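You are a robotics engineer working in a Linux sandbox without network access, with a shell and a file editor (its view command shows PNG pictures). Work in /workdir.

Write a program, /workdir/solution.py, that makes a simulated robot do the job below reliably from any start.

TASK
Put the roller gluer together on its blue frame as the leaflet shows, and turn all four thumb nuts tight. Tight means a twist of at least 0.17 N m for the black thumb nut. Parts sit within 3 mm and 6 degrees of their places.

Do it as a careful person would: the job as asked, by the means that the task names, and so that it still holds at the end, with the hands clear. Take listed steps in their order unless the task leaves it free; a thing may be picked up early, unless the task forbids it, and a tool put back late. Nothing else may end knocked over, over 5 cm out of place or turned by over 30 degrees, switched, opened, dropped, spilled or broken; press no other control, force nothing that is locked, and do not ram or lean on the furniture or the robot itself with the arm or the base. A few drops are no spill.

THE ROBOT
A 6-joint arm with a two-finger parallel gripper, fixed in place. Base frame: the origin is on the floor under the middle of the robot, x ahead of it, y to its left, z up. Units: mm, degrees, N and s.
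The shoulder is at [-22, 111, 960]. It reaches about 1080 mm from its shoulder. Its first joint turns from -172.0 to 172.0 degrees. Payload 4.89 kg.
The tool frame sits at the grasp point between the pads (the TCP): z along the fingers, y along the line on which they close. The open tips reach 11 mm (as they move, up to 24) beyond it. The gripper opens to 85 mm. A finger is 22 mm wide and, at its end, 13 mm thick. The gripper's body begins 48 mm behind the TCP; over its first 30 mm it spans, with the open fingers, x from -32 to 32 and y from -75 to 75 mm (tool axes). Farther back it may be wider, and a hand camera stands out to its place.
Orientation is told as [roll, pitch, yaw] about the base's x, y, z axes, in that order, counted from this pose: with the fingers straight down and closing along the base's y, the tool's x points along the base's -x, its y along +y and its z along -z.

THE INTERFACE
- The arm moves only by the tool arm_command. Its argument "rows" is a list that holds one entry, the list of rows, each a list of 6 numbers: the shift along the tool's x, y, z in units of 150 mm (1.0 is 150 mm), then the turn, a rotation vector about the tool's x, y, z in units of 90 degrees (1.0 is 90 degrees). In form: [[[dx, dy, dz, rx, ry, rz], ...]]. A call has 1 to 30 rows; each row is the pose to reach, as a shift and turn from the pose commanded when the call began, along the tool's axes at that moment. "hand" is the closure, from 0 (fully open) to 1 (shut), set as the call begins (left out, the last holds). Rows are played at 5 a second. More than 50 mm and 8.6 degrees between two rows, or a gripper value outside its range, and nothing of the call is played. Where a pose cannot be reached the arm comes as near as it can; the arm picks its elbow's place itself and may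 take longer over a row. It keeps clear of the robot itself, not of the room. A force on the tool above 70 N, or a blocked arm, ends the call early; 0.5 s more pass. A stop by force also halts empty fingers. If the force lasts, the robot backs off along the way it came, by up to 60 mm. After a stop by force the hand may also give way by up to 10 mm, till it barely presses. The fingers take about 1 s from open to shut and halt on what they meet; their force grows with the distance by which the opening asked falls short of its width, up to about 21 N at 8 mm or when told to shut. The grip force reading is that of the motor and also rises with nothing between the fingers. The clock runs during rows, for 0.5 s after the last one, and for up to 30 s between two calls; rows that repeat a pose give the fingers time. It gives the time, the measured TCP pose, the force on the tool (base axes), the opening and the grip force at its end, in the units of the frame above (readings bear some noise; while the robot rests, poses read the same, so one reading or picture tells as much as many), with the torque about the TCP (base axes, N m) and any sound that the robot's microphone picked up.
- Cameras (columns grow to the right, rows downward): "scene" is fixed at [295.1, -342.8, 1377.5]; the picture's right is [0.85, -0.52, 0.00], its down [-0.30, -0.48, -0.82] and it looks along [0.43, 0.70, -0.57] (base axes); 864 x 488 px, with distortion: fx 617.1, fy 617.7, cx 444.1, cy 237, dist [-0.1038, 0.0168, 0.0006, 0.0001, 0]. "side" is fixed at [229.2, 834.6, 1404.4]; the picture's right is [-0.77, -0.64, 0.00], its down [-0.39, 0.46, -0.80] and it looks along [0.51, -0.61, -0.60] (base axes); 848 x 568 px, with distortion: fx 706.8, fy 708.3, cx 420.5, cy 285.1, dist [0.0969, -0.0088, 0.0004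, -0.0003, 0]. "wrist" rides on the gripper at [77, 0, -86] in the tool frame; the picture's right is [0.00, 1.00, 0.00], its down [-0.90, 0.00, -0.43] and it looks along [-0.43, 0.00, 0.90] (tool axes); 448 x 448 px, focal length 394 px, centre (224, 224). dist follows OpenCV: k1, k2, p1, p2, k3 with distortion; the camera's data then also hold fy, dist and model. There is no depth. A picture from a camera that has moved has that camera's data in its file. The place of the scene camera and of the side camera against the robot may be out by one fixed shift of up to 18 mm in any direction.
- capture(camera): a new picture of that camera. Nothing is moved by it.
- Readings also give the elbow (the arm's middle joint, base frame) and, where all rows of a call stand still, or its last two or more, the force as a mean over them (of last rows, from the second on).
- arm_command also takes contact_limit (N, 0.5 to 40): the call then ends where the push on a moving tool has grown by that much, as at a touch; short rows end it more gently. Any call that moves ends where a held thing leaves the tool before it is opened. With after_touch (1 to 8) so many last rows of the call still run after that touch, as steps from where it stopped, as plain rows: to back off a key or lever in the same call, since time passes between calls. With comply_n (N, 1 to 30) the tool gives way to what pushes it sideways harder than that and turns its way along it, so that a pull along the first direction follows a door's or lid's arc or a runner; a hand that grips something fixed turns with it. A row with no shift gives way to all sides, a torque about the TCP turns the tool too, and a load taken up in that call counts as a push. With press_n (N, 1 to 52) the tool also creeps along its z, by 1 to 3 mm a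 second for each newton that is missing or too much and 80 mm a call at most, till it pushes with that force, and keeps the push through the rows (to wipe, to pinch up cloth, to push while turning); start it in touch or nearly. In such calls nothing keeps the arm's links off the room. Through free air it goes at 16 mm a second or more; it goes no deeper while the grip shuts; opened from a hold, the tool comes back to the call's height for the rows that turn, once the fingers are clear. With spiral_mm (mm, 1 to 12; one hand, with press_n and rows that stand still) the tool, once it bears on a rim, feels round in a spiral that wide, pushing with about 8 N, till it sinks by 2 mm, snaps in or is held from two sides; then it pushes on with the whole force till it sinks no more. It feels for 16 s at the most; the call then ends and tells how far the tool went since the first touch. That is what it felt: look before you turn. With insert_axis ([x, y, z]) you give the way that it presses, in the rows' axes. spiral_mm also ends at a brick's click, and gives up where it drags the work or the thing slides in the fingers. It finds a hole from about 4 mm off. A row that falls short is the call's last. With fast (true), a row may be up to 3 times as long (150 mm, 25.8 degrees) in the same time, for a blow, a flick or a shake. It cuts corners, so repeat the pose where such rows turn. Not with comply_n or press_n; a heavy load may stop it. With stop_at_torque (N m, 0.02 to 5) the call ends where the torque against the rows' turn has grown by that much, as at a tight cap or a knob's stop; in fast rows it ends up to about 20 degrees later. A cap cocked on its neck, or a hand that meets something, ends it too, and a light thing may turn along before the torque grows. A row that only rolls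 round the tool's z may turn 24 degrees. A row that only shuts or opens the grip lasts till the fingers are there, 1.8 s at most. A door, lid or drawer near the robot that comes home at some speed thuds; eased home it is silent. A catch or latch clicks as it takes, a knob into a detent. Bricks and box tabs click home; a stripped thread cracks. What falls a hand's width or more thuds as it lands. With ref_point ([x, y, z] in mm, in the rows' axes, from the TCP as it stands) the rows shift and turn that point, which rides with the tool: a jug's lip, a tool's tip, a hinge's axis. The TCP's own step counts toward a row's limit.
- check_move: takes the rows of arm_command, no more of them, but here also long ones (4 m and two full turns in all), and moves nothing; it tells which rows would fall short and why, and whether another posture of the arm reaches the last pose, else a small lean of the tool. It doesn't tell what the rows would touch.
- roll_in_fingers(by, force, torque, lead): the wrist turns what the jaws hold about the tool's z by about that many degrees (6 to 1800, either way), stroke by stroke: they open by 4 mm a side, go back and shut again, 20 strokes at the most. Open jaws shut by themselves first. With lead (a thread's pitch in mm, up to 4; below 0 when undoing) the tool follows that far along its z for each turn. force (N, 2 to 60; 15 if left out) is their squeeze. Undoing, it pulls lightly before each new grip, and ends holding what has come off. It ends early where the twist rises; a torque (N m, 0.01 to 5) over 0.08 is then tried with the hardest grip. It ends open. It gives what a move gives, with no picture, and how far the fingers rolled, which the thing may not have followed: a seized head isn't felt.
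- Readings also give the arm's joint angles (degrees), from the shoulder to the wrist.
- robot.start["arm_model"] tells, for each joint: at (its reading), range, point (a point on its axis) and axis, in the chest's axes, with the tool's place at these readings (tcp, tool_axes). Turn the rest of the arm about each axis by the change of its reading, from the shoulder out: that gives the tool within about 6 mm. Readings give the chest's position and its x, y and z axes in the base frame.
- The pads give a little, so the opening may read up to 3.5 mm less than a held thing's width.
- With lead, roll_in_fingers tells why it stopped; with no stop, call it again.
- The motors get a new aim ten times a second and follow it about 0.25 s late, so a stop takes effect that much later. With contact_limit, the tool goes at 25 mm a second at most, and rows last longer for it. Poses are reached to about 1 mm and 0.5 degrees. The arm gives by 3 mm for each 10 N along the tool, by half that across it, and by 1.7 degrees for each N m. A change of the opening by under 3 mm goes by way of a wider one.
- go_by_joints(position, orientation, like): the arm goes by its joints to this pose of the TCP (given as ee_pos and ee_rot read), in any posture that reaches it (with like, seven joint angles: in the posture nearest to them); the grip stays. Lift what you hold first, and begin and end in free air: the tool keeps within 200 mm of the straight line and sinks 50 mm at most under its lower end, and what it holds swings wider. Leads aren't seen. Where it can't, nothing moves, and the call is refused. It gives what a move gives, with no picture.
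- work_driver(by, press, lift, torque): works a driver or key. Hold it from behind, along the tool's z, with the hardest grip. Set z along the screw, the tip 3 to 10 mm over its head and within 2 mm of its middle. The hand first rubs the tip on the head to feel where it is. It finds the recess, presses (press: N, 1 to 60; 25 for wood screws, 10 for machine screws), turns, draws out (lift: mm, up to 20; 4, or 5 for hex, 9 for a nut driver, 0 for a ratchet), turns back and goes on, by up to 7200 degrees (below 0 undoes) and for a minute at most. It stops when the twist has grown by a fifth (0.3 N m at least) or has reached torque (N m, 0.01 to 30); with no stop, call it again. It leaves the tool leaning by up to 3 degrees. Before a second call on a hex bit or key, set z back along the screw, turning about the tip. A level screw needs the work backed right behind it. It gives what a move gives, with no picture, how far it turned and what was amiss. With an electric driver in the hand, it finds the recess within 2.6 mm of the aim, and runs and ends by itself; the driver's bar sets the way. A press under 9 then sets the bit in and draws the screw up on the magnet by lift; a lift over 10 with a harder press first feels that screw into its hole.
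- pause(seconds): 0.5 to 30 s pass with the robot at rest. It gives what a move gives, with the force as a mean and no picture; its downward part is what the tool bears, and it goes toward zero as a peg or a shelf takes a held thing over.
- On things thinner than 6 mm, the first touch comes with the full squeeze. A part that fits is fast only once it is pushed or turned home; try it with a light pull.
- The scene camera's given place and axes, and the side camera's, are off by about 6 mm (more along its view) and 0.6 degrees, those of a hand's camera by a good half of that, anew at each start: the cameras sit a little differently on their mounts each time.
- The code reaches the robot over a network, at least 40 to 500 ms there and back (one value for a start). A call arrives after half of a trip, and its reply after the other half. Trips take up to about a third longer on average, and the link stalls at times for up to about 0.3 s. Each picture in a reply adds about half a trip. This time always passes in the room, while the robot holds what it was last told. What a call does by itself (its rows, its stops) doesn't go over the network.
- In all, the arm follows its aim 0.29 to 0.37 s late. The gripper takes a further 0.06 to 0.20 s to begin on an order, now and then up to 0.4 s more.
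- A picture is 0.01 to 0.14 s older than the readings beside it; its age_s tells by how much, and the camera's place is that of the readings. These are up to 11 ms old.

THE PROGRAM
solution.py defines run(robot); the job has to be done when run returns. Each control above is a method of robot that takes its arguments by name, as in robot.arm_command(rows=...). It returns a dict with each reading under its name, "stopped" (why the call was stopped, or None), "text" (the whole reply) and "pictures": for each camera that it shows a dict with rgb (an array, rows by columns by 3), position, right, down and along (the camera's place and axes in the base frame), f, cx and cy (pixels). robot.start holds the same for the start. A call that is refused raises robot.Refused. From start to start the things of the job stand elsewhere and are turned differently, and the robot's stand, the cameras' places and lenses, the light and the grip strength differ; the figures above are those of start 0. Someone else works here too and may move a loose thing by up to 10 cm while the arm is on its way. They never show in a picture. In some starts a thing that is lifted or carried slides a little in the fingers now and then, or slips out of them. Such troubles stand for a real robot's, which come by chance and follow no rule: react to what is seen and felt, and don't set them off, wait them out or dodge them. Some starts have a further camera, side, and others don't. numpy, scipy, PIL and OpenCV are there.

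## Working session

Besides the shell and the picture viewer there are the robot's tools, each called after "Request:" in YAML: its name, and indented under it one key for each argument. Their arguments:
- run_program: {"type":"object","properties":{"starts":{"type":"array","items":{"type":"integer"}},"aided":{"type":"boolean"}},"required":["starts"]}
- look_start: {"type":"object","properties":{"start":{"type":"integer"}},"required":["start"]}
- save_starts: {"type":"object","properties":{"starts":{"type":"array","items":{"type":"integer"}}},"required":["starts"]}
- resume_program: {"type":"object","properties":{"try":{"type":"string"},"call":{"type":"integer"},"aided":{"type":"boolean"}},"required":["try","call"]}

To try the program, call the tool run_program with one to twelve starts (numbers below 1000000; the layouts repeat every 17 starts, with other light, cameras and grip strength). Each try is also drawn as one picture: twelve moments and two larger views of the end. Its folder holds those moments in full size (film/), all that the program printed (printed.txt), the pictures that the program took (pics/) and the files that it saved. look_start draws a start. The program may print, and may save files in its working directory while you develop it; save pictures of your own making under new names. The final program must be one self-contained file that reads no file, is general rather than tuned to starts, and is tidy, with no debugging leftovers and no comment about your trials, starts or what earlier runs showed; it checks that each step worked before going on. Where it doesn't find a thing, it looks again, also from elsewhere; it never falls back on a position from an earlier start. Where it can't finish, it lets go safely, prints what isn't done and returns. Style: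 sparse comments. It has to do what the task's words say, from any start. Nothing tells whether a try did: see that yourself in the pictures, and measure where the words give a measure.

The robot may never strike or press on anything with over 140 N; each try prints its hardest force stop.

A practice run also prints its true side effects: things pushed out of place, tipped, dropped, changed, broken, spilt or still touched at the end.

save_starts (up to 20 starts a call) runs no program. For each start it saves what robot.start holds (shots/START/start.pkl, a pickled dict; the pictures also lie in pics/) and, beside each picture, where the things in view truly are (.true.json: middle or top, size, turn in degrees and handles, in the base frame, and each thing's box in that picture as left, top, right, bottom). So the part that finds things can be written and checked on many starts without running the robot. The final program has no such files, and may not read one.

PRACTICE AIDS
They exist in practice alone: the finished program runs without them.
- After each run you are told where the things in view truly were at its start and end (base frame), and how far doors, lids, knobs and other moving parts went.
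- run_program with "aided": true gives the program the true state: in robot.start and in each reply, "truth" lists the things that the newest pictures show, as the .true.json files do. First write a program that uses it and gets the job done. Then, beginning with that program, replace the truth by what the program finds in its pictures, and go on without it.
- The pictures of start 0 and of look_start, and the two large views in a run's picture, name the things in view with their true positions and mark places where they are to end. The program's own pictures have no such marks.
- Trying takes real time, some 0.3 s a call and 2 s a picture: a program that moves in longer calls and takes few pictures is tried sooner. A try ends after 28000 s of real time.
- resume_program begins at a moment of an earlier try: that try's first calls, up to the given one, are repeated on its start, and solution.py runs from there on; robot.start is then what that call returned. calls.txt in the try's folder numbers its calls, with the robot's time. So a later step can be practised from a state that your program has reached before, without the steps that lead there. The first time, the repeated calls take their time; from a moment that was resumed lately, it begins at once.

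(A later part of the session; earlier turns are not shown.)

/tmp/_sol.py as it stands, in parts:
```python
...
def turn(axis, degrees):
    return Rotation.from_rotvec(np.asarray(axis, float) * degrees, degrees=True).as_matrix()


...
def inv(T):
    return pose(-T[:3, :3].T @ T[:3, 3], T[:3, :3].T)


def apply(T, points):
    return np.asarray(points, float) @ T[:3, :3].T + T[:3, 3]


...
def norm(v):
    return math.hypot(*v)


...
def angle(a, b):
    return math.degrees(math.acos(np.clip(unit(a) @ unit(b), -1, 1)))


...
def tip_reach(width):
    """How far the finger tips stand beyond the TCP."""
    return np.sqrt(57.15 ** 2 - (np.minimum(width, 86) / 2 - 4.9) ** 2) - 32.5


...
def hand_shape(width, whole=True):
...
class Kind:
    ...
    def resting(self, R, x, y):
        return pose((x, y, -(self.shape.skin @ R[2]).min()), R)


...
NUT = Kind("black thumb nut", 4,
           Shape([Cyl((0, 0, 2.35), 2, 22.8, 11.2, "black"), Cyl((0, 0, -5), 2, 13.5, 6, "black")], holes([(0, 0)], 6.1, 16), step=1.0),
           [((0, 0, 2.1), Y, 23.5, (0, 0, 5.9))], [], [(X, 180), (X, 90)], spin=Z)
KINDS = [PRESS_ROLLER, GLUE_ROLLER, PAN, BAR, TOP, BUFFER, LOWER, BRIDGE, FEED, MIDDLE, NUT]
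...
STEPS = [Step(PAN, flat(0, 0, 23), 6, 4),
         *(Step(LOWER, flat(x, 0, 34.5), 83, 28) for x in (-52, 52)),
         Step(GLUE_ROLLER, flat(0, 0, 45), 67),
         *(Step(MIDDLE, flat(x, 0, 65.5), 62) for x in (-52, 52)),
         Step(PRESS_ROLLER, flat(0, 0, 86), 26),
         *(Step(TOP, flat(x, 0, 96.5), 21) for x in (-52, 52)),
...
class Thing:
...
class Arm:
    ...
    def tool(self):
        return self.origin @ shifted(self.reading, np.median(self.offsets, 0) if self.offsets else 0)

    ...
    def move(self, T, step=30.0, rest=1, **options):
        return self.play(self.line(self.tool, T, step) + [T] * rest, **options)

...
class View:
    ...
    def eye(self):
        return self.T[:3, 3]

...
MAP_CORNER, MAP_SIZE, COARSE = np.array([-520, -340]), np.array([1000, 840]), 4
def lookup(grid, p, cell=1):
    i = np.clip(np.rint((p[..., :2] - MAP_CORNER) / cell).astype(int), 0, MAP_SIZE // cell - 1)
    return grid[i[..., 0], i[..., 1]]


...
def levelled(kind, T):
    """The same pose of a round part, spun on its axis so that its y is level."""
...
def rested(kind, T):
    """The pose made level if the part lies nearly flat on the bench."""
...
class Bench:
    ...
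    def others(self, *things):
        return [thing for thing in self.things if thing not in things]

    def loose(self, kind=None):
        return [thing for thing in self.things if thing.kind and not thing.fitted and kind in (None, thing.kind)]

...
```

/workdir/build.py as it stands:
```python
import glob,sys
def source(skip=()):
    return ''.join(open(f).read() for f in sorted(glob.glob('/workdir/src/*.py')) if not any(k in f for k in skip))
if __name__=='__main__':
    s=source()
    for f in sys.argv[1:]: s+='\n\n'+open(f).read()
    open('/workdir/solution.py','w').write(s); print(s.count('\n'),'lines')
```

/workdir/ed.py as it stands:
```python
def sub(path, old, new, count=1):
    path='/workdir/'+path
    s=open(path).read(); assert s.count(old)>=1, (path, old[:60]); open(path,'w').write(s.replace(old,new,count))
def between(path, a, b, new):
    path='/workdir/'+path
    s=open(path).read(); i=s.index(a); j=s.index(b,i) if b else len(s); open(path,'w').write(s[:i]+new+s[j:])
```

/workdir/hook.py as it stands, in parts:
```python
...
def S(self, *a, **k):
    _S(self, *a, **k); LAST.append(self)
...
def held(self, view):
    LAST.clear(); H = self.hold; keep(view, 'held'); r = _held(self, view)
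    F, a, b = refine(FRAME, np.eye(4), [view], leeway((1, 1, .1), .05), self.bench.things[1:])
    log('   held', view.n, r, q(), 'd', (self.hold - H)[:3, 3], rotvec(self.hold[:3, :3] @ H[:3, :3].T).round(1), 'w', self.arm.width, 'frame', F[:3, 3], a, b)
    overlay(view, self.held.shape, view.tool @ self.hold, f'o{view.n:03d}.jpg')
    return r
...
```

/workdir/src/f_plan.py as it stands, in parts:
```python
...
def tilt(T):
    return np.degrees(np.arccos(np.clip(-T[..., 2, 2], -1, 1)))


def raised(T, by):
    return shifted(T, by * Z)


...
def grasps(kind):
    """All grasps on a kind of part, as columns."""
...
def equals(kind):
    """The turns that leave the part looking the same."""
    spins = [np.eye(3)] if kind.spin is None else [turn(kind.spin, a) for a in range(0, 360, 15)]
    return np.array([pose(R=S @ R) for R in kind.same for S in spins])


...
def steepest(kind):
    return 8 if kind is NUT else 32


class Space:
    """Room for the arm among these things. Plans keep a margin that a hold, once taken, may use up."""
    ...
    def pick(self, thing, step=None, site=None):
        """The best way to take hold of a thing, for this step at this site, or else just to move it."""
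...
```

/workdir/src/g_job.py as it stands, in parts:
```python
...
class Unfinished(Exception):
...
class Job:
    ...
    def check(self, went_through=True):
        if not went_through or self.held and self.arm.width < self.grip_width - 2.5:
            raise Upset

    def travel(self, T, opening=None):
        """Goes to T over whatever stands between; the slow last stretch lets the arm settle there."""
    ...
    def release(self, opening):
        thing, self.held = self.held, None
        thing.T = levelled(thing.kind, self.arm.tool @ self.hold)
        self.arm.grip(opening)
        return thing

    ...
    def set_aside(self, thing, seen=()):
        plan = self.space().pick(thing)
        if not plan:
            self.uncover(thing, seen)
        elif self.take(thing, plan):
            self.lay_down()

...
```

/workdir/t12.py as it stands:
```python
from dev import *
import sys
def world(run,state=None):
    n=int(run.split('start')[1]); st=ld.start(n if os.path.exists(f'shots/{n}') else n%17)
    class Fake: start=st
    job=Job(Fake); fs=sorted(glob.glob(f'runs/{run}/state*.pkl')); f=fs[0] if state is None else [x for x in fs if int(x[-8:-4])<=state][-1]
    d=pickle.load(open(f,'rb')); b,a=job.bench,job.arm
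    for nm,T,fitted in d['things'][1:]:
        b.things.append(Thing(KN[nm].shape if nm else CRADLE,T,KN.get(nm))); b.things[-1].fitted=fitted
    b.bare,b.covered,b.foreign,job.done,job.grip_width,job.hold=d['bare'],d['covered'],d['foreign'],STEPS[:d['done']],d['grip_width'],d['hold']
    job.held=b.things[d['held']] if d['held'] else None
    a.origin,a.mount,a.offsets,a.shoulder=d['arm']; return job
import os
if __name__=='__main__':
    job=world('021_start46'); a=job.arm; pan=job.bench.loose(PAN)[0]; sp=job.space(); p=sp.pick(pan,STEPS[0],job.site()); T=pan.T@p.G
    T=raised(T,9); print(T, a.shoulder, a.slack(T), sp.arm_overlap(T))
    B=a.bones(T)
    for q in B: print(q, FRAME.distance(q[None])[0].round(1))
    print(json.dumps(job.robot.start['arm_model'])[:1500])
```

```bash
cd /workdir && python - <<'EOF'
from ed import *
between('src/f_plan.py','def stances(kind, G):','def steepest(kind):',
'''def fingertips(T, width):
    """The outer corners of the pads' ends, for one pose of the tool or for many."""
    x, y, z, p = np.moveaxis(T[..., :3, :], -1, 0)
    width = np.asarray(width)[..., None]
    return np.array([p + 11 * i * x + j * (width / 2 + 7) * y + tip_reach(width) * z for i in (-1, 1) for j in (-1, 1)])


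def stances(kind, G, width):
    """The ways to stand a part on the bench, and what each costs if it is held so; upright is cheapest."""
    turns = np.array([rest @ half @ S[:3, :3] for rest in kind.rests for S in equals(kind)
                      for half in (np.eye(3), turn(Z, 180))[:1 + (abs(rest[2, 2]) < 0.9)]])
    up = turns[:, 2].T
    wrong = np.array([min(angle(R[2], S[2, :3]) for S in equals(kind)) for R in turns])
    lean = np.degrees(np.arccos(np.clip(-G[..., :3, 2] @ up, -1, 1)))
    drop = np.maximum((kind.shape.skin @ up).min(0) - (fingertips(G, width) @ up).min(0) + 1, 0)
    return turns, np.where(lean < 63, wrong + 0.3 * lean + 30 * np.abs(G[..., :3, 1] @ up) + drop ** 2, np.inf)


@functools.lru_cache(None)
def prospects(kind):
    """For each grasp, the tool's least lean over the part's place, and the cost of standing the part on the bench instead."""
    _, _, G, width, _ = grasps(kind)
    return tilt(equals(kind)[::1 if kind.spin is not Z else 24, None] @ G).min(0), stances(kind, G, width)[1].min(1)


''')
between('src/f_plan.py','        free = (tilt(tools) < 63)','        best = None\n        for i in sorted',
'''        tips = fingertips(tools, spans)
        free = (tilt(tools) < 63) & np.isfinite(least) & (lookup(self.snug, tips) < tips[..., 2] - 1).all(0)
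''')
between('src/g_job.py','    def parking(self):','    def set_aside(self',
'''    def parking_spots(self, space, R):
        """Poses on the bare bench in which the held part, turned by R, can be let go; the roomiest first."""
        arm, cells, kind, G = self.arm, self.bench.cells, self.held.kind, inv(self.hold)
        room, opening, options = space.room(), min(self.grip_width + 12, 85), []
        far = np.maximum(np.linalg.norm((cells - arm.shoulder)[..., :2], axis=2) - 850, 0)
        merit = np.minimum(room, kind.radius + 35) - 0.3 * far - 0.02 * np.linalg.norm(cells - arm.tool[:3, 3], axis=2)
        drop = max(-apply(kind.resting(R, 0, 0) @ G, hand_shape(round(self.grip_width)).skin)[:, 2].min(), 0)
        for _ in range(30):
            i = np.unravel_index(merit.argmax(), merit.shape)
            for yaw in range(0, 360, 20):
                T = kind.resting(turn(Z, yaw) @ R, *cells[i][:2])
                clear = lookup(room, apply(T, kind.shape.skin), COARSE).min()
                cost = space.cost(raised(T, drop) @ G, self.grip_width, opening) if clear > 0 else np.inf
                if cost < np.inf:
                    options.append((cost - 0.3 * min(clear, 25) - 0.2 * merit[i], T, drop))
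            merit[np.linalg.norm(cells - cells[i], axis=2) < 25] = -1e3
        return sorted(options, key=lambda option: option[0])

    def parking(self):
        """Where to put the held part down so that it can be taken again with ease."""
        kind, site = self.held.kind, self.site()
        goals = [Thing(step.kind.shape, step.goal) for step in STEPS]
        space = Space(self.arm, self.bench, self.bench.others(self.held) + goals, lenient=True)
        step = next(step for step in STEPS if step.kind is kind)
        turns, costs = stances(kind, inv(self.hold), self.grip_width)
        for k in np.unique(costs.round(), return_index=True)[1][:3]:
            options = []
            for cost, T, drop in self.parking_spots(space, turns[k])[:6]:
                again = space.pick(Thing(kind.shape, levelled(kind, T), kind), step, site)
                options.append((cost + (again.cost if again else 1e3), raised(T, drop)))
            if options:
                return min(options, key=lambda option: option[0])[1]
        raise Unfinished(f"no room to lay down the {kind.name}")

    def touch_down(self, depth):
        T = self.parking() @ inv(self.hold)
        self.travel(raised(T, 15))
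        self.arm.move(raised(T, -depth), 2, contact_limit=3)
        self.check()

    def lay_down(self):
        self.touch_down(8)
        thing = self.release(self.grip_width + 12)
        thing.T = rested(thing.kind, raised(thing.T, -apply(thing.T, thing.shape.skin)[:, 2].min()))

''')
EOF
python build.py && cat > t21.py <<'EOF'
from t12 import *
job=world('026_start37',292)
b=job.bench; arm=job.arm
nut=b.loose(NUT)[0]; b.things.remove(nut)
# every kind in every resting way: how many regrasps until it can go in
for kind in KINDS:
    step=[s for s in STEPS if s.kind is kind][0]; n=STEPS.index(step)
    for r,rest in enumerate(kind.rests):
        if r==0: continue
        for yaw in (20,110,200):
            b.things=b.things[:2]+[Thing(s.kind.shape,s.goal,s.kind) for s in STEPS[:n]]
            for t in b.things[2:]: t.fitted=True
            t=Thing(kind.shape,levelled(kind,kind.resting(turn(Z,yaw)@rest,180,-60)),kind); b.things.append(t); out=[]; t0=time.time()
            for k in range(5):
                plan=job.space().pick(t,step,job.site())
                if not plan: out.append('NONE'); break
                out.append(f'c{plan.cost:.0f}w{plan.width:.0f}t{tilt(t.T@plan.G):.0f}')
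                if plan.direct: break
                job.held,job.hold,job.grip_width=t,inv(plan.H),plan.width; arm.reading=inv(arm.origin)@t.T@plan.G; arm.offsets=[]
                try: P=job.parking()
                except Unfinished: out.append('NOPARK'); job.held=None; break
                job.held=None; d=apply(P,kind.shape.skin)[:,2].min(); t.T=rested(kind,raised(P,-d)); out.append(f'>up{t.T[2,2]:.1f}d{d:.0f}')
            else: out.append('LOOP')
            print(kind.name,r,yaw,*out,round(time.time()-t0),flush=True)
EOF
OMP_NUM_THREADS=1 timeout 560 python t21.py
```

```text
1788 lines
orange glue pan 1 20 c155w70t45 >up0.0d0 c64w70t55 >up1.0d0 c10w70t5 11
orange glue pan 1 110 c155w70t50 >up0.0d0 c65w70t45 >up1.0d0 c10w70t5 5
orange glue pan 1 200 c156w70t45 >up0.0d0 c64w70t55 >up1.0d0 c10w70t5 9
orange glue pan 2 20 c67w70t40 >up1.0d0 c10w70t5 4
orange glue pan 2 110 c65w70t55 >up1.0d0 c10w70t5 3
orange glue pan 2 200 c68w70t40 >up1.0d0 c10w70t5 7
orange glue pan 3 20 c71w44t45 >up1.0d0 c10w70t5 4
orange glue pan 3 110 c71w44t45 >up1.0d0 c10w70t5 4
orange glue pan 3 200 c71w44t45 >up1.0d0 c14w70t5 4
purple guide bar 1 20 c87w80t40 >up0.0d0 c81w80t50 >up-1.0d0 c5w18t0 7
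purple guide bar 1 110 c82w80t45 >up1.0d0 c5w18t0 2
purple guide bar 1 200 c86w80t40 >up0.0d0 c81w80t50 >up-1.0d0 c5w18t0 5
red top bearing 1 20 c41w19t60 3
red top bearing 1 110 c41w19t60 0
red top bearing 1 200 c65w19t45 >up1.0d0 c4w19t0 2
red top bearing 2 20 c74w34t55 >up1.0d0 c9w19t0 3
red top bearing 2 110 c71w34t40 >up1.0d0 c5w19t0 2
red top bearing 2 200 c76w34t40 >up1.0d0 c5w19t0 2
red top bearing 3 20 c155w19t45 >up0.0d-0 c65w19t45 >up1.0d0 c4w19t0 4
red top bearing 3 110 c158w19t60 >up0.0d0 c42w19t60 3
red top bearing 3 200 c155w19t45 >up0.0d-0 c39w19t60 2
yellow rubber buffer 1 20 c114w18t55 >up1.0d4 c12w18t0 7
yellow rubber buffer 1 110 c106w18t60 >up1.0d3 c12w18t0 2
yellow rubber buffer 1 200 c114w18t55 >up-1.0d4 c12w18t0 2
brass lower bearing 1 20 c44w19t60 2
brass lower bearing 1 110 c45w19t60 0
brass lower bearing 1 200 c48w19t60 0
brass lower bearing 2 20 c74w34t55 >up1.0d0 c10w19t0 3
brass lower bearing 2 110 c72w34t55 >up1.0d0 c10w19t0 2
brass lower bearing 2 200 c76w34t50 >up1.0d0 c10w19t0 3
brass lower bearing 3 20 c155w19t50 >up0.0d-0 c60w19t60 2
brass lower bearing 3 110 c158w19t60 >up0.0d0 c46w19t60 3
brass lower bearing 3 200 c155w19t50 >up0.0d0 c60w19t60 2
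silver bridge plate 1 20 NONE 1
silver bridge plate 1 110 NONE 0
silver bridge plate 1 200 NONE 0
silver bridge plate 2 20 c230w58t0 >up-1.0d0 c226w58t0 >up-1.0d0 c226w58t0 >up-1.0d0 c226w58t0 >up-1.0d0 c226w58t0 >up-1.0d0 LOOP 8
silver bridge plate 2 110 c226w58t0 >up-1.0d0 c226w58t0 >up-1.0d0 c226w58t0 >up-1.0d0 c226w58t0 >up-1.0d0 c226w58t0 >up-1.0d0 LOOP 8
silver bridge plate 2 200 c230w58t0 >up-1.0d0 c226w58t0 >up-1.0d0 c226w58t0 >up-1.0d0 c226w58t0 >up-1.0d0 c226w58t0 >up-1.0d0 LOOP 8
cream feed plate 1 20 c222w58t0 >up-1.0d0 c222w58t0 >up-1.0d0 c222w58t0 >up-1.0d0 c222w58t0 >up-1.0d0 c222w58t0 >up-1.0d0 LOOP 10
cream feed plate 1 110 c226w58t0 >up-1.0d0 c222w58t0 >up-1.0d0 c222w58t0 >up-1.0d0 c222w58t0 >up-1.0d0 c222w58t0 >up-1.0d0 LOOP 9
cream feed plate 1 200 c222w58t0 >up-1.0d0 c222w58t0 >up-1.0d0 c222w58t0 >up-1.0d0 c222w58t0 >up-1.0d0 c222w58t0 >up-1.0d0 LOOP 11
white middle bearing 1 20 c35w19t60 2
white middle bearing 1 110 c37w19t60 0
white middle bearing 1 200 c35w19t60 0
white middle bearing 2 20 c74w34t60 >up1.0d0 c5w19t0 3
white middle bearing 2 110 c71w34t45 >up-1.0d0 c1w19t0 2
white middle bearing 2 200 c74w34t60 >up-1.0d0 c5w19t0 3
black thumb nut 1 20 c168w24t60 >up0.0d0 c73w24t40 >up1.0d0 c1w24t0 8
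black thumb nut 1 110 c168w24t60 >up0.0d0 c73w24t40 >up1.0d0 c1w24t0 4
black thumb nut 1 200 c168w24t60 >up0.0d-0 c73w24t40 >up1.0d0 c1w24t0 4
black thumb nut 2 20 c73w24t40 >up1.0d0 c0w24t0 3
black thumb nut 2 110 c73w24t40 >up1.0d0 c0w24t0 3
black thumb nut 2 200 c73w24t40 >up1.0d0 c1w24t0 2
```

```bash
cd /workdir && sed -n 1,32p runs/026_start43/log.txt | cut -c1-200; grep -n -A32 "^\[14[0-9] .*lower <step red" runs/026_start43/log.txt | head -60 | cut -c1-170; grep -h "roll_in" runs/026_start43/log.txt runs/026_start32/log.txt | cut -c1-330
```

```text
[21 143s] survey 20 missing [] mount [ 72.33   4.85 -79.67] origin [574.06 206.03 740.17]
[21 221s] set_aside <yellow rubber buffer [ 61.9 -61.8   5. ]>
[21 225s] uncover <yellow rubber buffer [ 61.9 -61.8   5. ]> .
[21 229s] drag <yellow rubber buffer [ 61.9 -61.8   5. ]> . .
[22 246s] lose <yellow rubber buffer [ 61.9 -61.8   5. ]>
[23 249s]       play True to [ 62.41 -62.27  29.74] err [-0.8   1.3   0.42] 0.26 f [-0.1 -0.5 -1.2]
[24 254s]       play True to [101.61 -60.97  30.16] err [ 0.2  -0.6   2.32] 0.21 f [-2.7 -0.8  4.2]
[25 258s] seek <step orange glue pan [ 0.  0. 23.]>
[28 265s]    view 11 [ 62. -62.   0.] missing ['yellow rubber buffer']
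[28 265s]    found False <yellow rubber buffer [ 98.9 -61.3   5. ]> up[0. 0. 1.]
[28 271s] take <orange glue pan [-218.3  141.4   12. ]> <plan c10 w70/83 G[-1.  0. 16.] t5> <step orange glue pan [ 0.  0. 23.]> .
[30 279s]    follow [12] orange glue pan True (0.91 0.68 0.88 sh1.0) d [ 0.   -0.51  0.  ] [ 0.   0.  -0.2]
[30 280s] close_in .
[31 282s]       play True to [-217.15  140.11   27.89] err [-0.15  0.72  0.73] 0.20 f [0.2 0.1 0.4]
[31 282s]   = close_in True
[32 285s]   = take <plan c10 w70/83 G[-1.  0. 16.] t5>
[32 285s] insert <step orange glue pan [ 0.  0. 23.]>
[35 297s]    held 13 True (0.89 0.78 0.94 sh0.8) (0.87 0.82 0.96 sh0.8) (0.85 0.74 0.83 sh0.8) d [-1.3   0.55  1.14] [ 0.  0. -0.] w 69.9 frame [ 0.18 -0.44  0.04] 298 558
[35 297s] lower <step orange glue pan [ 0.  0. 23.]> . 0
[36 300s]       play False to [ 2.25  0.11 38.45] err [-0.67 -0.14  2.5 ] 0.16 f [0.3 0.4 1. ]
[36 300s]   = lower True
[36 300s]       at [-0.63 -0.11 -0.01] shift [ 0.12 -0.36  0.  ]
[40 307s]    follow [14] orange glue pan True (0.88 0.79 0.99 sh1.0) d [ 0.24 -0.65  0.56] [-0.2  0.3  0.1]
[40 307s] ACCEPT 1 orange glue pan [ 0.05 -0.64 -0.03]
[40 307s]   = insert True
[40 311s] take <brass lower bearing [-119.    21.7   10.5]> <plan c5 w19/32 G[ 0.  0. 24.] t0> <step brass lower bearing [-52.    0.   34.5]> .
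[43 320s]    follow [15] brass lower bearing True (0.60 0.95 0.52 sh1.0) d [-0.17 -0.34  0.  ] [-0.  -0.  -0.4]
[43 320s] close_in .
[44 324s]       play True to [-119.19   21.37   34.46] err [1.38 0.3  0.36] 0.14 f [ 0.2 -0.2 -1. ]
[44 324s]   = close_in True
[45 326s]   = take <plan c5 w19/32 G[ 0.  0. 24.] t0>
[45 326s] insert <step brass lower bearing [-52.    0.   34.5]>
[210 992s]    roll_in_fingers {'by': 1200, 'torque': 0.25, 'lead': 1.0} -> mean force: [-0.07, -0.04, -0.29] | fingers rolled: 1050.0 | strokes: 7
[211 1101s]    roll_in_fingers {'by': 1200, 'torque': 0.25, 'lead': 1.0} -> mean force: [-0.22, -0.06, -0.15] | fingers rolled: 778.0 | strokes: 8 | stopped: the twist at the wrist rose to the torque asked for
[212 1127s]    roll_in_fingers {'by': 90, 'torque': 0.25, 'lead': 1.0} -> mean force: [-0.07, -0.22, 0.02] | fingers rolled: 0.0 | strokes: 2 | stopped: the twist at the wrist rose to the torque asked for
[230 1246s]    roll_in_fingers {'by': 1200, 'torque': 0.25, 'lead': 1.0} -> mean force: [-0.18, -0.11, 0.08] | fingers rolled: 1050.0 | strokes: 7
[231 1350s]    roll_in_fingers {'by': 1200, 'torque': 0.25, 'lead': 1.0} -> mean force: [-0.15, 0.0, 0.07] | fingers rolled: 680.0 | strokes: 6 | stopped: it turns too hard, or the strokes slip, at about 0.20 N m
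[232 1396s]    roll_in_fingers {'by': 90, 'torque': 0.25, 'lead': 1.0} -> mean force: [0.09, -0.23, 0.01] | fingers rolled: 52.0 | strokes: 2 | stopped: the twist at the wrist rose to the torque asked for
[276 1603s]    roll_in_fingers {'by': 1200, 'torque': 0.25, 'lead': 1.0} -> mean force: [-0.03, 0.11, 0.06] | fingers rolled: 1050.0 | strokes: 7
[277 1679s]    roll_in_fingers {'by': 1200, 'torque': 0.25, 'lead': 1.0} -> mean force: [-0.23, -0.04, 0.06] | fingers rolled: 669.0 | strokes: 7 | stopped: the twist at the wrist rose to the torque asked for
[278 1695s]    roll_in_fingers {'by': 90, 'torque': 0.25, 'lead': 1.0} -> mean force: [-0.11, -0.05, -0.06] | fingers rolled: 0.0 | strokes: 2 | stopped: the twist at the wrist rose to the torque asked for
[296 1813s]    roll_in_fingers {'by': 1200, 'torque': 0.25, 'lead': 1.0} -> mean force: [0.08, -0.2, -0.14] | fingers rolled: 1050.0 | strokes: 7
[297 1892s]    roll_in_fingers {'by': 1200, 'torque': 0.25, 'lead': 1.0} -> mean force: [0.23, 0.07, 0.04] | fingers rolled: 669.0 | strokes: 7 | stopped: the twist at the wrist rose to the torque asked for
[298 1908s]    roll_in_fingers {'by': 90, 'torque': 0.25, 'lead': 1.0} -> mean force: [-0.21, 0.08, -0.08] | fingers rolled: 0.0 | strokes: 2 | stopped: the twist at the wrist rose to the torque asked for
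[187 800s]    roll_in_fingers {'by': 1200, 'torque': 0.25, 'lead': 1.0} -> mean force: [-0.12, 0.18, 0.02] | fingers rolled: 1050.0 | strokes: 7
[188 896s]    roll_in_fingers {'by': 1200, 'torque': 0.25, 'lead': 1.0} -> mean force: [0.17, -0.11, -0.24] | fingers rolled: 741.0 | strokes: 7 | stopped: the twist at the wrist rose to the torque asked for
[189 922s]    roll_in_fingers {'by': 90, 'torque': 0.25, 'lead': 1.0} -> mean force: [-0.06, -0.07, 0.02] | fingers rolled: 0.0 | strokes: 2 | stopped: the twist at the wrist rose to the torque asked for
[207 1044s]    roll_in_fingers {'by': 1200, 'torque': 0.25, 'lead': 1.0} -> mean force: [-0.17, 0.13, -0.02] | fingers rolled: 1050.0 | strokes: 7
[208 1121s]    roll_in_fingers {'by': 1200, 'torque': 0.25, 'lead': 1.0} -> mean force: [-0.12, -0.23, -0.01] | fingers rolled: 720.0 | strokes: 6
[209 1157s]    roll_in_fingers {'by': 1200, 'torque': 0.25, 'lead': 1.0} -> mean force: [0.04, 0.01, -0.01] | fingers rolled: 0.0 | strokes: 2 | stopped: the twist at the wrist rose to the torque asked for
[210 1176s]    roll_in_fingers {'by': 90, 'torque': 0.25, 'lead': 1.0} -> mean force: [-0.14, 0.0, -0.13] | fingers rolled: 0.0 | strokes: 2 | stopped: the twist at the wrist rose to the torque asked for
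[252 1382s]    roll_in_fingers {'by': 1200, 'torque': 0.25, 'lead': 1.0} -> mean force: [-0.12, -0.05, 0.08] | fingers rolled: 1050.0 | strokes: 7
[253 1465s]    roll_in_fingers {'by': 1200, 'torque': 0.25, 'lead': 1.0} -> mean force: [-0.02, 0.04, 0.13] | fingers rolled: 664.0 | strokes: 6 | stopped: the twist at the wrist rose to the torque asked for
[254 1481s]    roll_in_fingers {'by': 90, 'torque': 0.25, 'lead': 1.0} -> mean force: [-0.08, 0.16, 0.07] | fingers rolled: 0.0 | strokes: 2 | stopped: the twist at the wrist rose to the torque asked for
[272 1606s]    roll_in_fingers {'by': 1200, 'torque': 0.25, 'lead': 1.0} -> mean force: [-0.02, -0.09, -0.21] | fingers rolled: 1050.0 | strokes: 7
[273 1672s]    roll_in_fingers {'by': 1200, 'torque': 0.25, 'lead': 1.0} -> mean force: [-0.03, 0.2, 0.07] | fingers rolled: 665.0 | strokes: 6 | stopped: the twist at the wrist rose to the torque asked for
[274 1687s]    roll_in_fingers {'by': 90, 'torque': 0.25, 'lead': 1.0} -> mean force: [-0.1, 0.07, 0.0] | fingers rolled: 0.0 | strokes: 2 | stopped: the twist at the wrist rose to the torque asked for
```

```bash
cd /workdir && cat sm.py; cat lg.sh; ./lg.sh 026_start43 130 156 170
```

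```text
# sm.py RUNGLOB : one line per step, anomalies only
import sys,glob,re,os
short=lambda s: re.sub(r'(brass|white|red|orange|green|silver|yellow|cream|purple|black) ','',s)
for d in sorted(sum((glob.glob('runs/'+a) for a in sys.argv[1:]),[])):
    if not os.path.exists(d+'/log.txt'): continue
    out=[]; ev=[]; mode=None; n=0
    for l in open(d+'/log.txt'):
        m=re.match(r'\[(\d+) (\d+)s\]\s*(.*)',l)
        if not m: ev.append('TRACEBACK'); continue
        c,t,s=int(m[1]),int(m[2]),short(m[3]); s=re.sub(r' +',' ',s).replace('[ ','[')
        w=s.split()[0] if s else ''
        if w in('lower','close_in','lay_down','recover','start_thread','tighten','insert','take'): mode=w; n=0
        if w=='play':
            n+=1
            if mode=='lower' and n==2: ev.append(f'hang@{hang}')
            if mode=='lower' and n>2: ev.append('j')
            if mode=='close_in' and n>2: ev.append('re')
            e=re.search(r'err \[(.*?)\]',s); hang=f'{float(e[1].split()[2])-2.5:.0f}'
        elif w=='arm_command' and 'spiral' in s: ev.append('spiral')
        elif w=='arm_command' and 'left the tool' in s: ev.append(f'SLIP#{c}')
        elif w=='arm_command' and ('leant' in s or 'blocked' in s or 'above 70' in s or 'force on the tool rose' in s): ev.append(f'PRESS#{c}')
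        elif w=='arm_command' and 'out of reach' in s: ev.append(f'REACH#{c}')
        elif w in('set_aside','uncover','lose','shove'): ev.append(f'{w}({s.split()[2]})#{c}')
        elif w in('lay_down','recover','confirm','second_view'): ev.append(f'{w}#{c}')
        elif w=='view': ev.append('v')
        elif w=='found': ev.append('found'+('T' if 'True' in s else ''))
        elif w=='held':
            if 'False' in s: ev.append('blind')
            else:
                e=re.search(r'd \[(.*?)\] \[(.*?)\]',s); a=[abs(float(x)) for x in e[1].split()]; b=[abs(float(x)) for x in e[2].split()]
                if max(a)>1.8 or max(b)>2: ev.append(f'slid({max(a):.0f},{max(b):.0f}d)')
        elif w=='=' and 'False' in s and s.split()[1] in('close_in','lower','start_thread'): ev.append(f'{s.split()[1]}X#{c}')
        elif w=='REJECT': ev.append(f'REJECT#{c}')
        elif w=='roll_in_fingers' and 'rose to the torque' not in s and 'rolled: 1050' not in s: ev.append(f'roll?#{c}')
        elif w=='ACCEPT':
            e=re.search(r'\[(.*?)\]',s); a=max(abs(float(x)) for x in e[1].split())
            if a>1.6: ev.append(f'off{a:.1f}')
            if ev: out.append(f'{s.split()[1]}:'+' '.join(ev)); ev=[]
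        elif w=='take' and ('ASIDE' in s and 'step' in s): ev.append('regrasp')
        elif w=='survey':
            if 'missing []' not in s: ev.append('MISSING')
        elif w=='END': ev.append(s+f' {t}s')
    print(d[5:],'|',(' | '.join(out)+' | '+' '.join(ev))[:1100])
#!/bin/bash
# lg.sh run from to : condensed log between call numbers
awk -v a=${2:-0} -v b=${3:-99999} '{n=substr($1,2)+0; if(n>=a&&n<=b) print}' /workdir/runs/$1/log.txt | sed -E 's/<step [^>]*> ?//; s/ +/ /g; s/\[ /[/g; s/ \]/]/g; s/-0\. /0 /g; s/(brass|white|red|orange|green|silver|yellow|cream|purple|black) //g; s/mean force: [^|]*\|//' | grep -v -E '^\[[0-9]+ [0-9]+s\] (= take True|= lower True|insert $|= tighten|= insert)' | cut -c1-${4:-200}
[130 619s] follow [35] top bearing True (0.64 0.99 0.83 sh0.9) d [-0.87 -0.08 -1.] [0.2 -0.5 0.3]
[130 619s] ACCEPT 8 top bearing [-0.89 -0.31 -0.1]
[130 621s] take <top bearing [-230.4 5. 10.5]> <plan c4 w19/32 G[0. 0. 24.] t0> .
[132 626s] follow [36] top bearing True (0.79 0.99 0.32 sh1.0) d [-0.17 0.05 0.] [0 0. 0.1]
[132 626s] close_in .
[133 629s] play True to [-230.59 5.1 34.46] err [0.26 0.18 -0.25] 0.30 f [0.6 0.2 0.1]
[133 629s] = close_in True
[134 631s] = take <plan c4 w19/32 G[0. 0. 24.] t0>
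[137 645s] held 37 True (0.78 0.91 0.85 sh1.0) (0.76 0.92 0.85 sh1.0) (0.81 0.88 0.89 sh1.0) d [-0.4 0.74 0.] [0. 0 -0.] w 19.3 frame [-0.07 0.09 0.01] 278 409
[137 646s] lower . 0
[138 650s] play False to [53.32 -0.13 117.81] err [-0.18 0.45 21.22] 0.36 f [-1.7 -0.6 -1.]
[139 662s] arm_command {'press_n': 5, 'spiral_mm': 2.5, 'insert_axis': [0.002363852050878955, -0.0030915913468171365, 0.9999924271045388]} ->  the tool went since the fir
[140 667s] play False to [53.44 0.44 117.81] err [-0.7 0.2 7.22] 0.10 f [-0.9 -0.1 2.6]
[141 672s] play False to [53.84 0.64 117.81] err [-1. 0.1 7.02] 0.10 f [-0.6 -1.2 3.7]
[142 676s] play False to [51.64 0.64 117.81] err [1.1 0. 7.02] 0.00 f [-0.7 -0.4 1.9]
[143 680s] play False to [52.74 1.74 117.81] err [-0.5 -1. 6.82] 0.24 f [0.5 -3.3 2.7]
[144 689s] play False to [52.74 -0.46 117.81] err [-0.3 1. 7.02] 0.00 f [-0.2 0.7 2.8]
[145 696s] play False to [54.74 0.64 117.81] err [-1.6 -0.2 7.62] 0.70 f [-4.5 1. 1.6]
[146 702s] play False to [50.74 0.64 117.81] err [1.6 -0.2 7.42] 0.58 f [-1.2 -0.7 1.3]
[147 709s] play False to [52.74 2.64 117.81] err [-0.1 -1.9 7.32] 0.32 f [-1.6 -4.2 1.3]
[148 714s] play False to [52.74 -1.36 117.81] err [0 1.8 7.62] 0.14 f [0 0.6 1.7]
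[148 714s] = lower False
[148 714s] at [0.17 0.61 5.12] shift [-0.07 0.07 0.]
[151 725s] held 38 True (0.84 0.90 0.84 sh1.0) (0.80 0.90 0.83 sh1.0) (0.82 0.86 0.88 sh1.0) d [0.02 0.04 -0.] [0. 0. -0.] w 19.3 frame [-0.19 -0.14 0.] 266 356
[151 725s] lower . 0
[152 731s] play False to [53.24 -0.3 117.81] err [-0.41 -0.07 10.01] 0.13 f [-1.5 2.2 -0.8]
[153 736s] play False to [53.93 -0.37 117.81] err [-1. 0.2 6.51] 0.17 f [-3.4 -0.8 -0.8]
[154 740s] play True to [51.73 -0.37 117.81] err [1.2 0.7 2.31] 0.10 f [-3.2 0.1 3.6]
[154 740s] at [0.4 0.63 -0.19] shift [-0.19 -0.12 0.]
```

```bash
cd /workdir && ./lg.sh 026_start43 104 130 150 | grep -v "close_in\|take"; echo; ./lg.sh 026_start22 108 140 150 | grep -v "close_in\|take"; grep -h "ACCEPT [47] " runs/02[126]*/log.txt | cut -d']' -f2- 
```

```text
[105 545s] follow [29] middle bearing True (0.40 0.98 0.93 sh0.8) (0.52 0.71 0.96 sh0.8) d [-0.61 -0.15 0.62] [0.6 -0.1 -0.4]
[105 545s] ACCEPT 6 middle bearing [-0.61 0. -0.]
[107 552s] follow [30] press roller True (0.72 0.90 0.95 sh1.0) d [0.4 0.84 -2.07] [0.3 -0.2 -0.1]
[108 556s] play True to [-18. 168.44 32.52] err [0.08 -0.47 -0.33] 0.35 f [-0.2 0.1 -0.3]
[112 568s] held 31 True (0.71 0.78 0.99 sh1.0) (0.69 0.69 0.96 sh1.0) (0.72 0.70 0.95 sh1.0) (0.70 0.76 0.98 sh1.0) d [-0.72 0.58 -0.] [0 0 -0.] w 31.
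[112 568s] lower . 0
[113 573s] play False to [1.18 0.43 95.84] err [0.68 -0.6 4.17] 0.26 f [0.1 -0.4 -2.]
[113 573s] at [0.64 -0.57 1.67] shift [0.02 -0.11 -0.]
[117 580s] follow [32] press roller True (0.62 0.87 0.99 sh1.0) (0.64 0.89 0.97 sh1.0) d [1.55 -0.29 2.] [0. -2.7 0.]
[117 580s] ACCEPT 7 press roller [0.71 -0.23 0.19]
[119 587s] follow [33] top bearing True (0.86 0.99 0.31 sh1.0) d [-0.14 0.04 0.] [0. 0 -0.5]
[120 590s] play True to [-187.84 -19.16 34.46] err [1.73 -1.26 0.76] 0.20 f [0.2 0.8 -0.2]
[121 592s] play True to [-187.84 -19.16 34.46] err [-0.37 0.54 -0.24] 0.53 f [0.1 0 1.]
[125 606s] held 34 True (0.80 0.87 0.93 sh0.9) (0.78 0.86 0.93 sh0.9) (0.79 0.85 0.97 sh0.9) d [-0.1 0.83 -0.] [0. 0 0.] w 19.3 frame [-0.2 -0.31 0.01
[125 606s] lower . 0
[126 613s] play False to [-52.1 0.12 117.72] err [0.14 0.01 2.66] 0.36 f [0.5 0.8 -0.1]
[126 613s] at [-0.59 0.13 0.16] shift [-0.18 -0.19 0.]
[130 619s] follow [35] top bearing True (0.64 0.99 0.83 sh0.9) d [-0.87 -0.08 -1.] [0.2 -0.5 0.3]
[130 619s] ACCEPT 8 top bearing [-0.89 -0.31 -0.1]

[108 529s] follow [30] middle bearing True (0.45 0.88 0.97 sh0.8) (0.43 0.93 0.97 sh0.8) d [0.63 -1.59 2.36] [0.9 -2.1 0.1]
[108 529s] ACCEPT 6 middle bearing [0.64 -1.09 0.42]
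[110 535s] follow [31] press roller False (-0.03 0.13 0.76 sh1.0) (0.06 0.12 0.77 sh1.0) d [0. 0. 0.] [0. 0. 0.]
[110 535s] lose <press roller [108.9 -81.8 16.]>
[110 535s] seek 
[113 541s] view 32 [109. -82. 0.] missing ['press roller']
[113 542s] found False <press roller [124.9 -123.9 14.4]> up[0.02 0. 1.]
[115 547s] follow [33] press roller True (0.81 0.94 0.86 sh1.0) d [-0.31 0.15 0.47] [-0.8 -0.3 -0.]
[116 551s] play True to [124.59 -123.87 27.43] err [0.52 -0.19 0.57] 0.12 f [-0.7 0.4 -0.5]
[120 562s] held 34 True (0.71 0.86 0.99 sh1.0) (0.70 0.83 0.99 sh1.0) (0.70 0.89 0.99 sh1.0) d [-0.52 -0.05 -0.] [0 0. 0.] w 31.7 frame [0.15 -0.49 -0
[120 562s] lower . 0
[121 565s] play True to [0.9 -0.36 96.73] err [-0.25 0.08 1.03] 0.13 f [-0.5 0.2 -0.1]
[121 565s] at [-0.28 0.08 -1.46] shift [0.11 -0.33 -0.]
[125 570s] follow [35] press roller True (0.58 0.90 0.99 sh1.0) (0.56 0.84 0.99 sh1.0) d [0.7 0.04 -1.3] [0 -0.2 -0.1]
[125 570s] ACCEPT 7 press roller [1.08 0.04 -0.51]
[127 575s] follow [36] top bearing True (0.85 0.98 0.48 sh1.0) d [-0.08 -0.43 0.] [0. 0 -0.1]
[128 578s] play True to [-163.65 46.64 34.46] err [-1.17 -1.13 0.94] 0.15 f [0 -0.7 0.4]
[129 579s] play True to [-163.65 46.64 34.46] err [-0.87 -0.23 -0.06] 0.15 f [0. 0.4 0.]
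[133 591s] held 37 True (0.91 0.91 0.97 sh1.0) (0.89 0.92 0.97 sh1.0) (0.95 0.90 0.99 sh1.0) d [0.29 0.05 0.] [0. 0 0.] w 19.0 frame [-0.07 -0.36 0.] 
[133 591s] lower . 0
[134 594s] play False to [-52.74 0.38 117.9] err [0.38 0.85 20.87] 0.40 f [0 -0.2 0.2]
[135 597s] play False to [-53.47 1.23 117.9] err [-0.1 0.4 21.87] 0.33 f [1.5 -0.4 0.3]
[136 601s] play False to [-51.27 1.23 117.9] err [-0.4 -0.2 20.77] 0.22 f [0.1 -1.7 -0.]
[137 603s] play False to [-52.37 2.33 117.9] err [-0.7 -0.5 21.57] 0.22 f [1.3 -0.7 0.5]
[138 605s] play False to [-52.37 0.13 117.9] err [-0.1 0.4 20.16] 0.51 f [-0.6 -0.9 0.6]
[139 607s] play False to [-54.37 1.23 117.9] err [0.9 0.4 21.97] 0.14 f [1. 0.9 -0.1]
[140 611s] play False to [-50.37 1.23 117.9] err [-0.9 0.4 21.07] 0.30 f [-0.5 -0.1 0.5]
 ACCEPT 4 brass glue roller [0.42 0.23 0.19]
 ACCEPT 7 green press roller [-0.51  0.48  0.17]
 ACCEPT 4 brass glue roller [ 1.08  0.59 -0.5 ]
 ACCEPT 7 green press roller [ 0.47 -0.75 -0.22]
 ACCEPT 4 brass glue roller [ 0.91  0.09 -0.2 ]
 ACCEPT 7 green press roller [-0.41 -0.69 -0.3 ]
 ACCEPT 4 brass glue roller [-0.09  0.02 -0.04]
 ACCEPT 7 green press roller [ 0.95 -0.45 -0.41]
 ACCEPT 4 brass glue roller [ 0.1  -0.11 -0.07]
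 ACCEPT 7 green press roller [ 1.84  0.18 -0.93]
 ACCEPT 4 brass glue roller [-1.03  0.57 -0.46]
 ACCEPT 7 green press roller [-0.38 -0.54 -0.23]
 ACCEPT 4 brass glue roller [ 1.39 -0.48 -0.66]
 ACCEPT 7 green press roller [ 0.94 -0.23 -0.47]
 ACCEPT 4 brass glue roller [ 0.3  -0.4  -0.24]
 ACCEPT 7 green press roller [ 1.06  0.72 -0.48]
 ACCEPT 4 brass glue roller [0.55 0.48 0.05]
 ACCEPT 4 brass glue roller [-0.25  0.04  0.08]
 ACCEPT 7 green press roller [ 1.46 -0.92 -0.64]
 ACCEPT 4 brass glue roller [0.09 0.29 0.04]
 ACCEPT 7 green press roller [-0.36 -0.73 -0.21]
 ACCEPT 4 brass glue roller [-0.86 -0.1  -0.4 ]
 ACCEPT 7 green press roller [-0.79 -0.34 -0.13]
 ACCEPT 4 brass glue roller [ 0.1  -0.03  0.05]
 ACCEPT 7 green press roller [ 1.08  0.04 -0.51]
 ACCEPT 4 brass glue roller [-1.15 -0.28  0.19]
 ACCEPT 7 green press roller [-0.33 -0.51 -0.22]
 ACCEPT 4 brass glue roller [ 0.47 -0.33 -0.23]
 ACCEPT 7 green press roller [ 1.14  0.48 -0.54]
 ACCEPT 4 brass glue roller [0.18 0.6  0.1 ]
 ACCEPT 7 green press roller [ 0.73  0.66 -0.36]
 ACCEPT 4 brass glue roller [0.36 0.21 0.19]
 ACCEPT 7 green press roller [ 1.37  0.1  -0.64]
 ACCEPT 4 brass glue roller [-0.31 -0.02 -0.15]
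 ACCEPT 7 green press roller [ 0.43 -0.63 -0.22]
 ACCEPT 4 brass glue roller [-0.48 -0.17  0.21]
 ACCEPT 7 green press roller [ 0.71 -0.23  0.19]
```

```bash
cd /workdir && ./lg.sh 026_start33 83 118 190 | grep -v "close_in"
```

```text
[84 440s] follow [25] middle bearing True (0.56 0.99 0.85 sh1.0) d [-0.14 0.25 0.] [0. 0. 0.]
[85 442s] play True to [140.63 251.99 54.46] err [-0.3 0.19 0.02] 0.26 f [-0.1 -0.3 -0.1]
[86 444s] = take <plan c5 w19/32 G[0. 0. 34.] t0>
[88 451s] arm_command {} -> stopped in row 12: the held thing left the tool; the commanded pose is now the measuone
[88 451s] play False to [-52.08 -0.33 167.58] err [60.96 80.75 -23.21] 33.47 f [-2.1 -0.8 1.4]
[88 451s] !! insert Upset 
[88 451s] recover
[89 453s] lose <middle bearing [10.4 82.1 110.3]>
[90 455s] seek 
[93 460s] view 26 [10. 82. 0.] missing ['middle bearing']
[93 469s] found True <middle bearing [100.7 209.2 9.6]> up[-1. 0 0.]
[93 469s] confirm <middle bearing [100.7 209.2 9.6]> .
[93 469s] second_view <middle bearing [100.7 209.2 9.6]> .
[95 480s] view 27 [101. 209. 10.] missing []
[95 480s] = second_view .
[95 480s] follow [26, 27] middle bearing True (0.68 0.98 0.90 sh1.0) d [-0.05 0. -0.] [0 0 -0.3]
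[95 480s] follow [27] middle bearing True (0.60 0.99 0.84 sh1.0) d [-0.16 0.1 0.] [0 0. -0.1]
[95 483s] take <middle bearing [-186.3 -57.9 20.5]> <plan c5 w19/32 G[0. 0. 34.] t0> .
[97 490s] follow [28] middle bearing True (0.64 0.98 0.86 sh1.0) d [-0.36 0.08 0.] [0 0. 0.1]
[98 493s] play True to [-186.63 -57.77 54.46] err [-0.31 -0.42 0.05] 0.34 f [1.4 -0.4 0.5]
[99 496s] = take <plan c5 w19/32 G[0. 0. 34.] t0>
[100 498s] !! insert Upset 
[100 498s] recover
[101 501s] lose <middle bearing [-186.8 -57.9 72.7]>
[102 502s] arm_command {} -> stopped in row 1: the held thing left the tool; the commanded pose is now the measuone
[102 502s] play False to [-187.03 -58.07 131.81] err [0. -0.1 -25.1] 0.10 f [-0.4 -0.6 -0.4]
[102 502s] seek 
[105 508s] view 29 [-187. -58. 0.] missing ['middle bearing']
[105 511s] found True <middle bearing [-172.1 -11.3 9.6]> up[-1. 0. 0.]
[105 511s] confirm <middle bearing [-172.1 -11.3 9.6]> .
[105 511s] second_view <middle bearing [-172.1 -11.3 9.6]> .
[107 520s] view 30 [-172. -11. 10.] missing []
[107 520s] = second_view .
[107 520s] follow [29, 30] middle bearing True (0.82 0.91 0.96 sh1.0) d [-0.03 -0.06 -0.] [0 0. -0.2]
[107 520s] follow [30] middle bearing True (0.81 0.87 0.94 sh1.0) d [-0.93 -0.22 -0.] [0. 0 -0.]
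[107 522s] take <middle bearing [-173. -11.6 9.6]> <plan c71 w34/47 G[-17. 0. -30.] t150 ASIDE> .
[109 529s] follow [31] middle bearing True (0.72 0.97 0.92 sh1.0) d [1.15 0.58 0.] [0 0. 0.3]
[110 532s] play True to [-190.17 -35.11 27.05] err [0.33 0.15 0.49] 0.18 f [-0.4 0.3 -0.3]
[111 534s] = take <plan c71 w34/47 G[-17. 0. -30.] t150 ASIDE>
[111 534s] lay_down
[114 552s] play False to [-178.91 -51.59 42.33] err [0.18 -0.01 7.69] 0.25 f [0.7 -0.4 0.5]
[115 555s] take <middle bearing [-187.9 -35.9 20.5]> <plan c5 w19/32 G[0. 0 -34.] t180> .
[118 563s] follow [32] middle bearing True (0.63 0.99 0.93 sh1.0) d [-0.24 -0.33 0.] [0. 0 -0.1]
```

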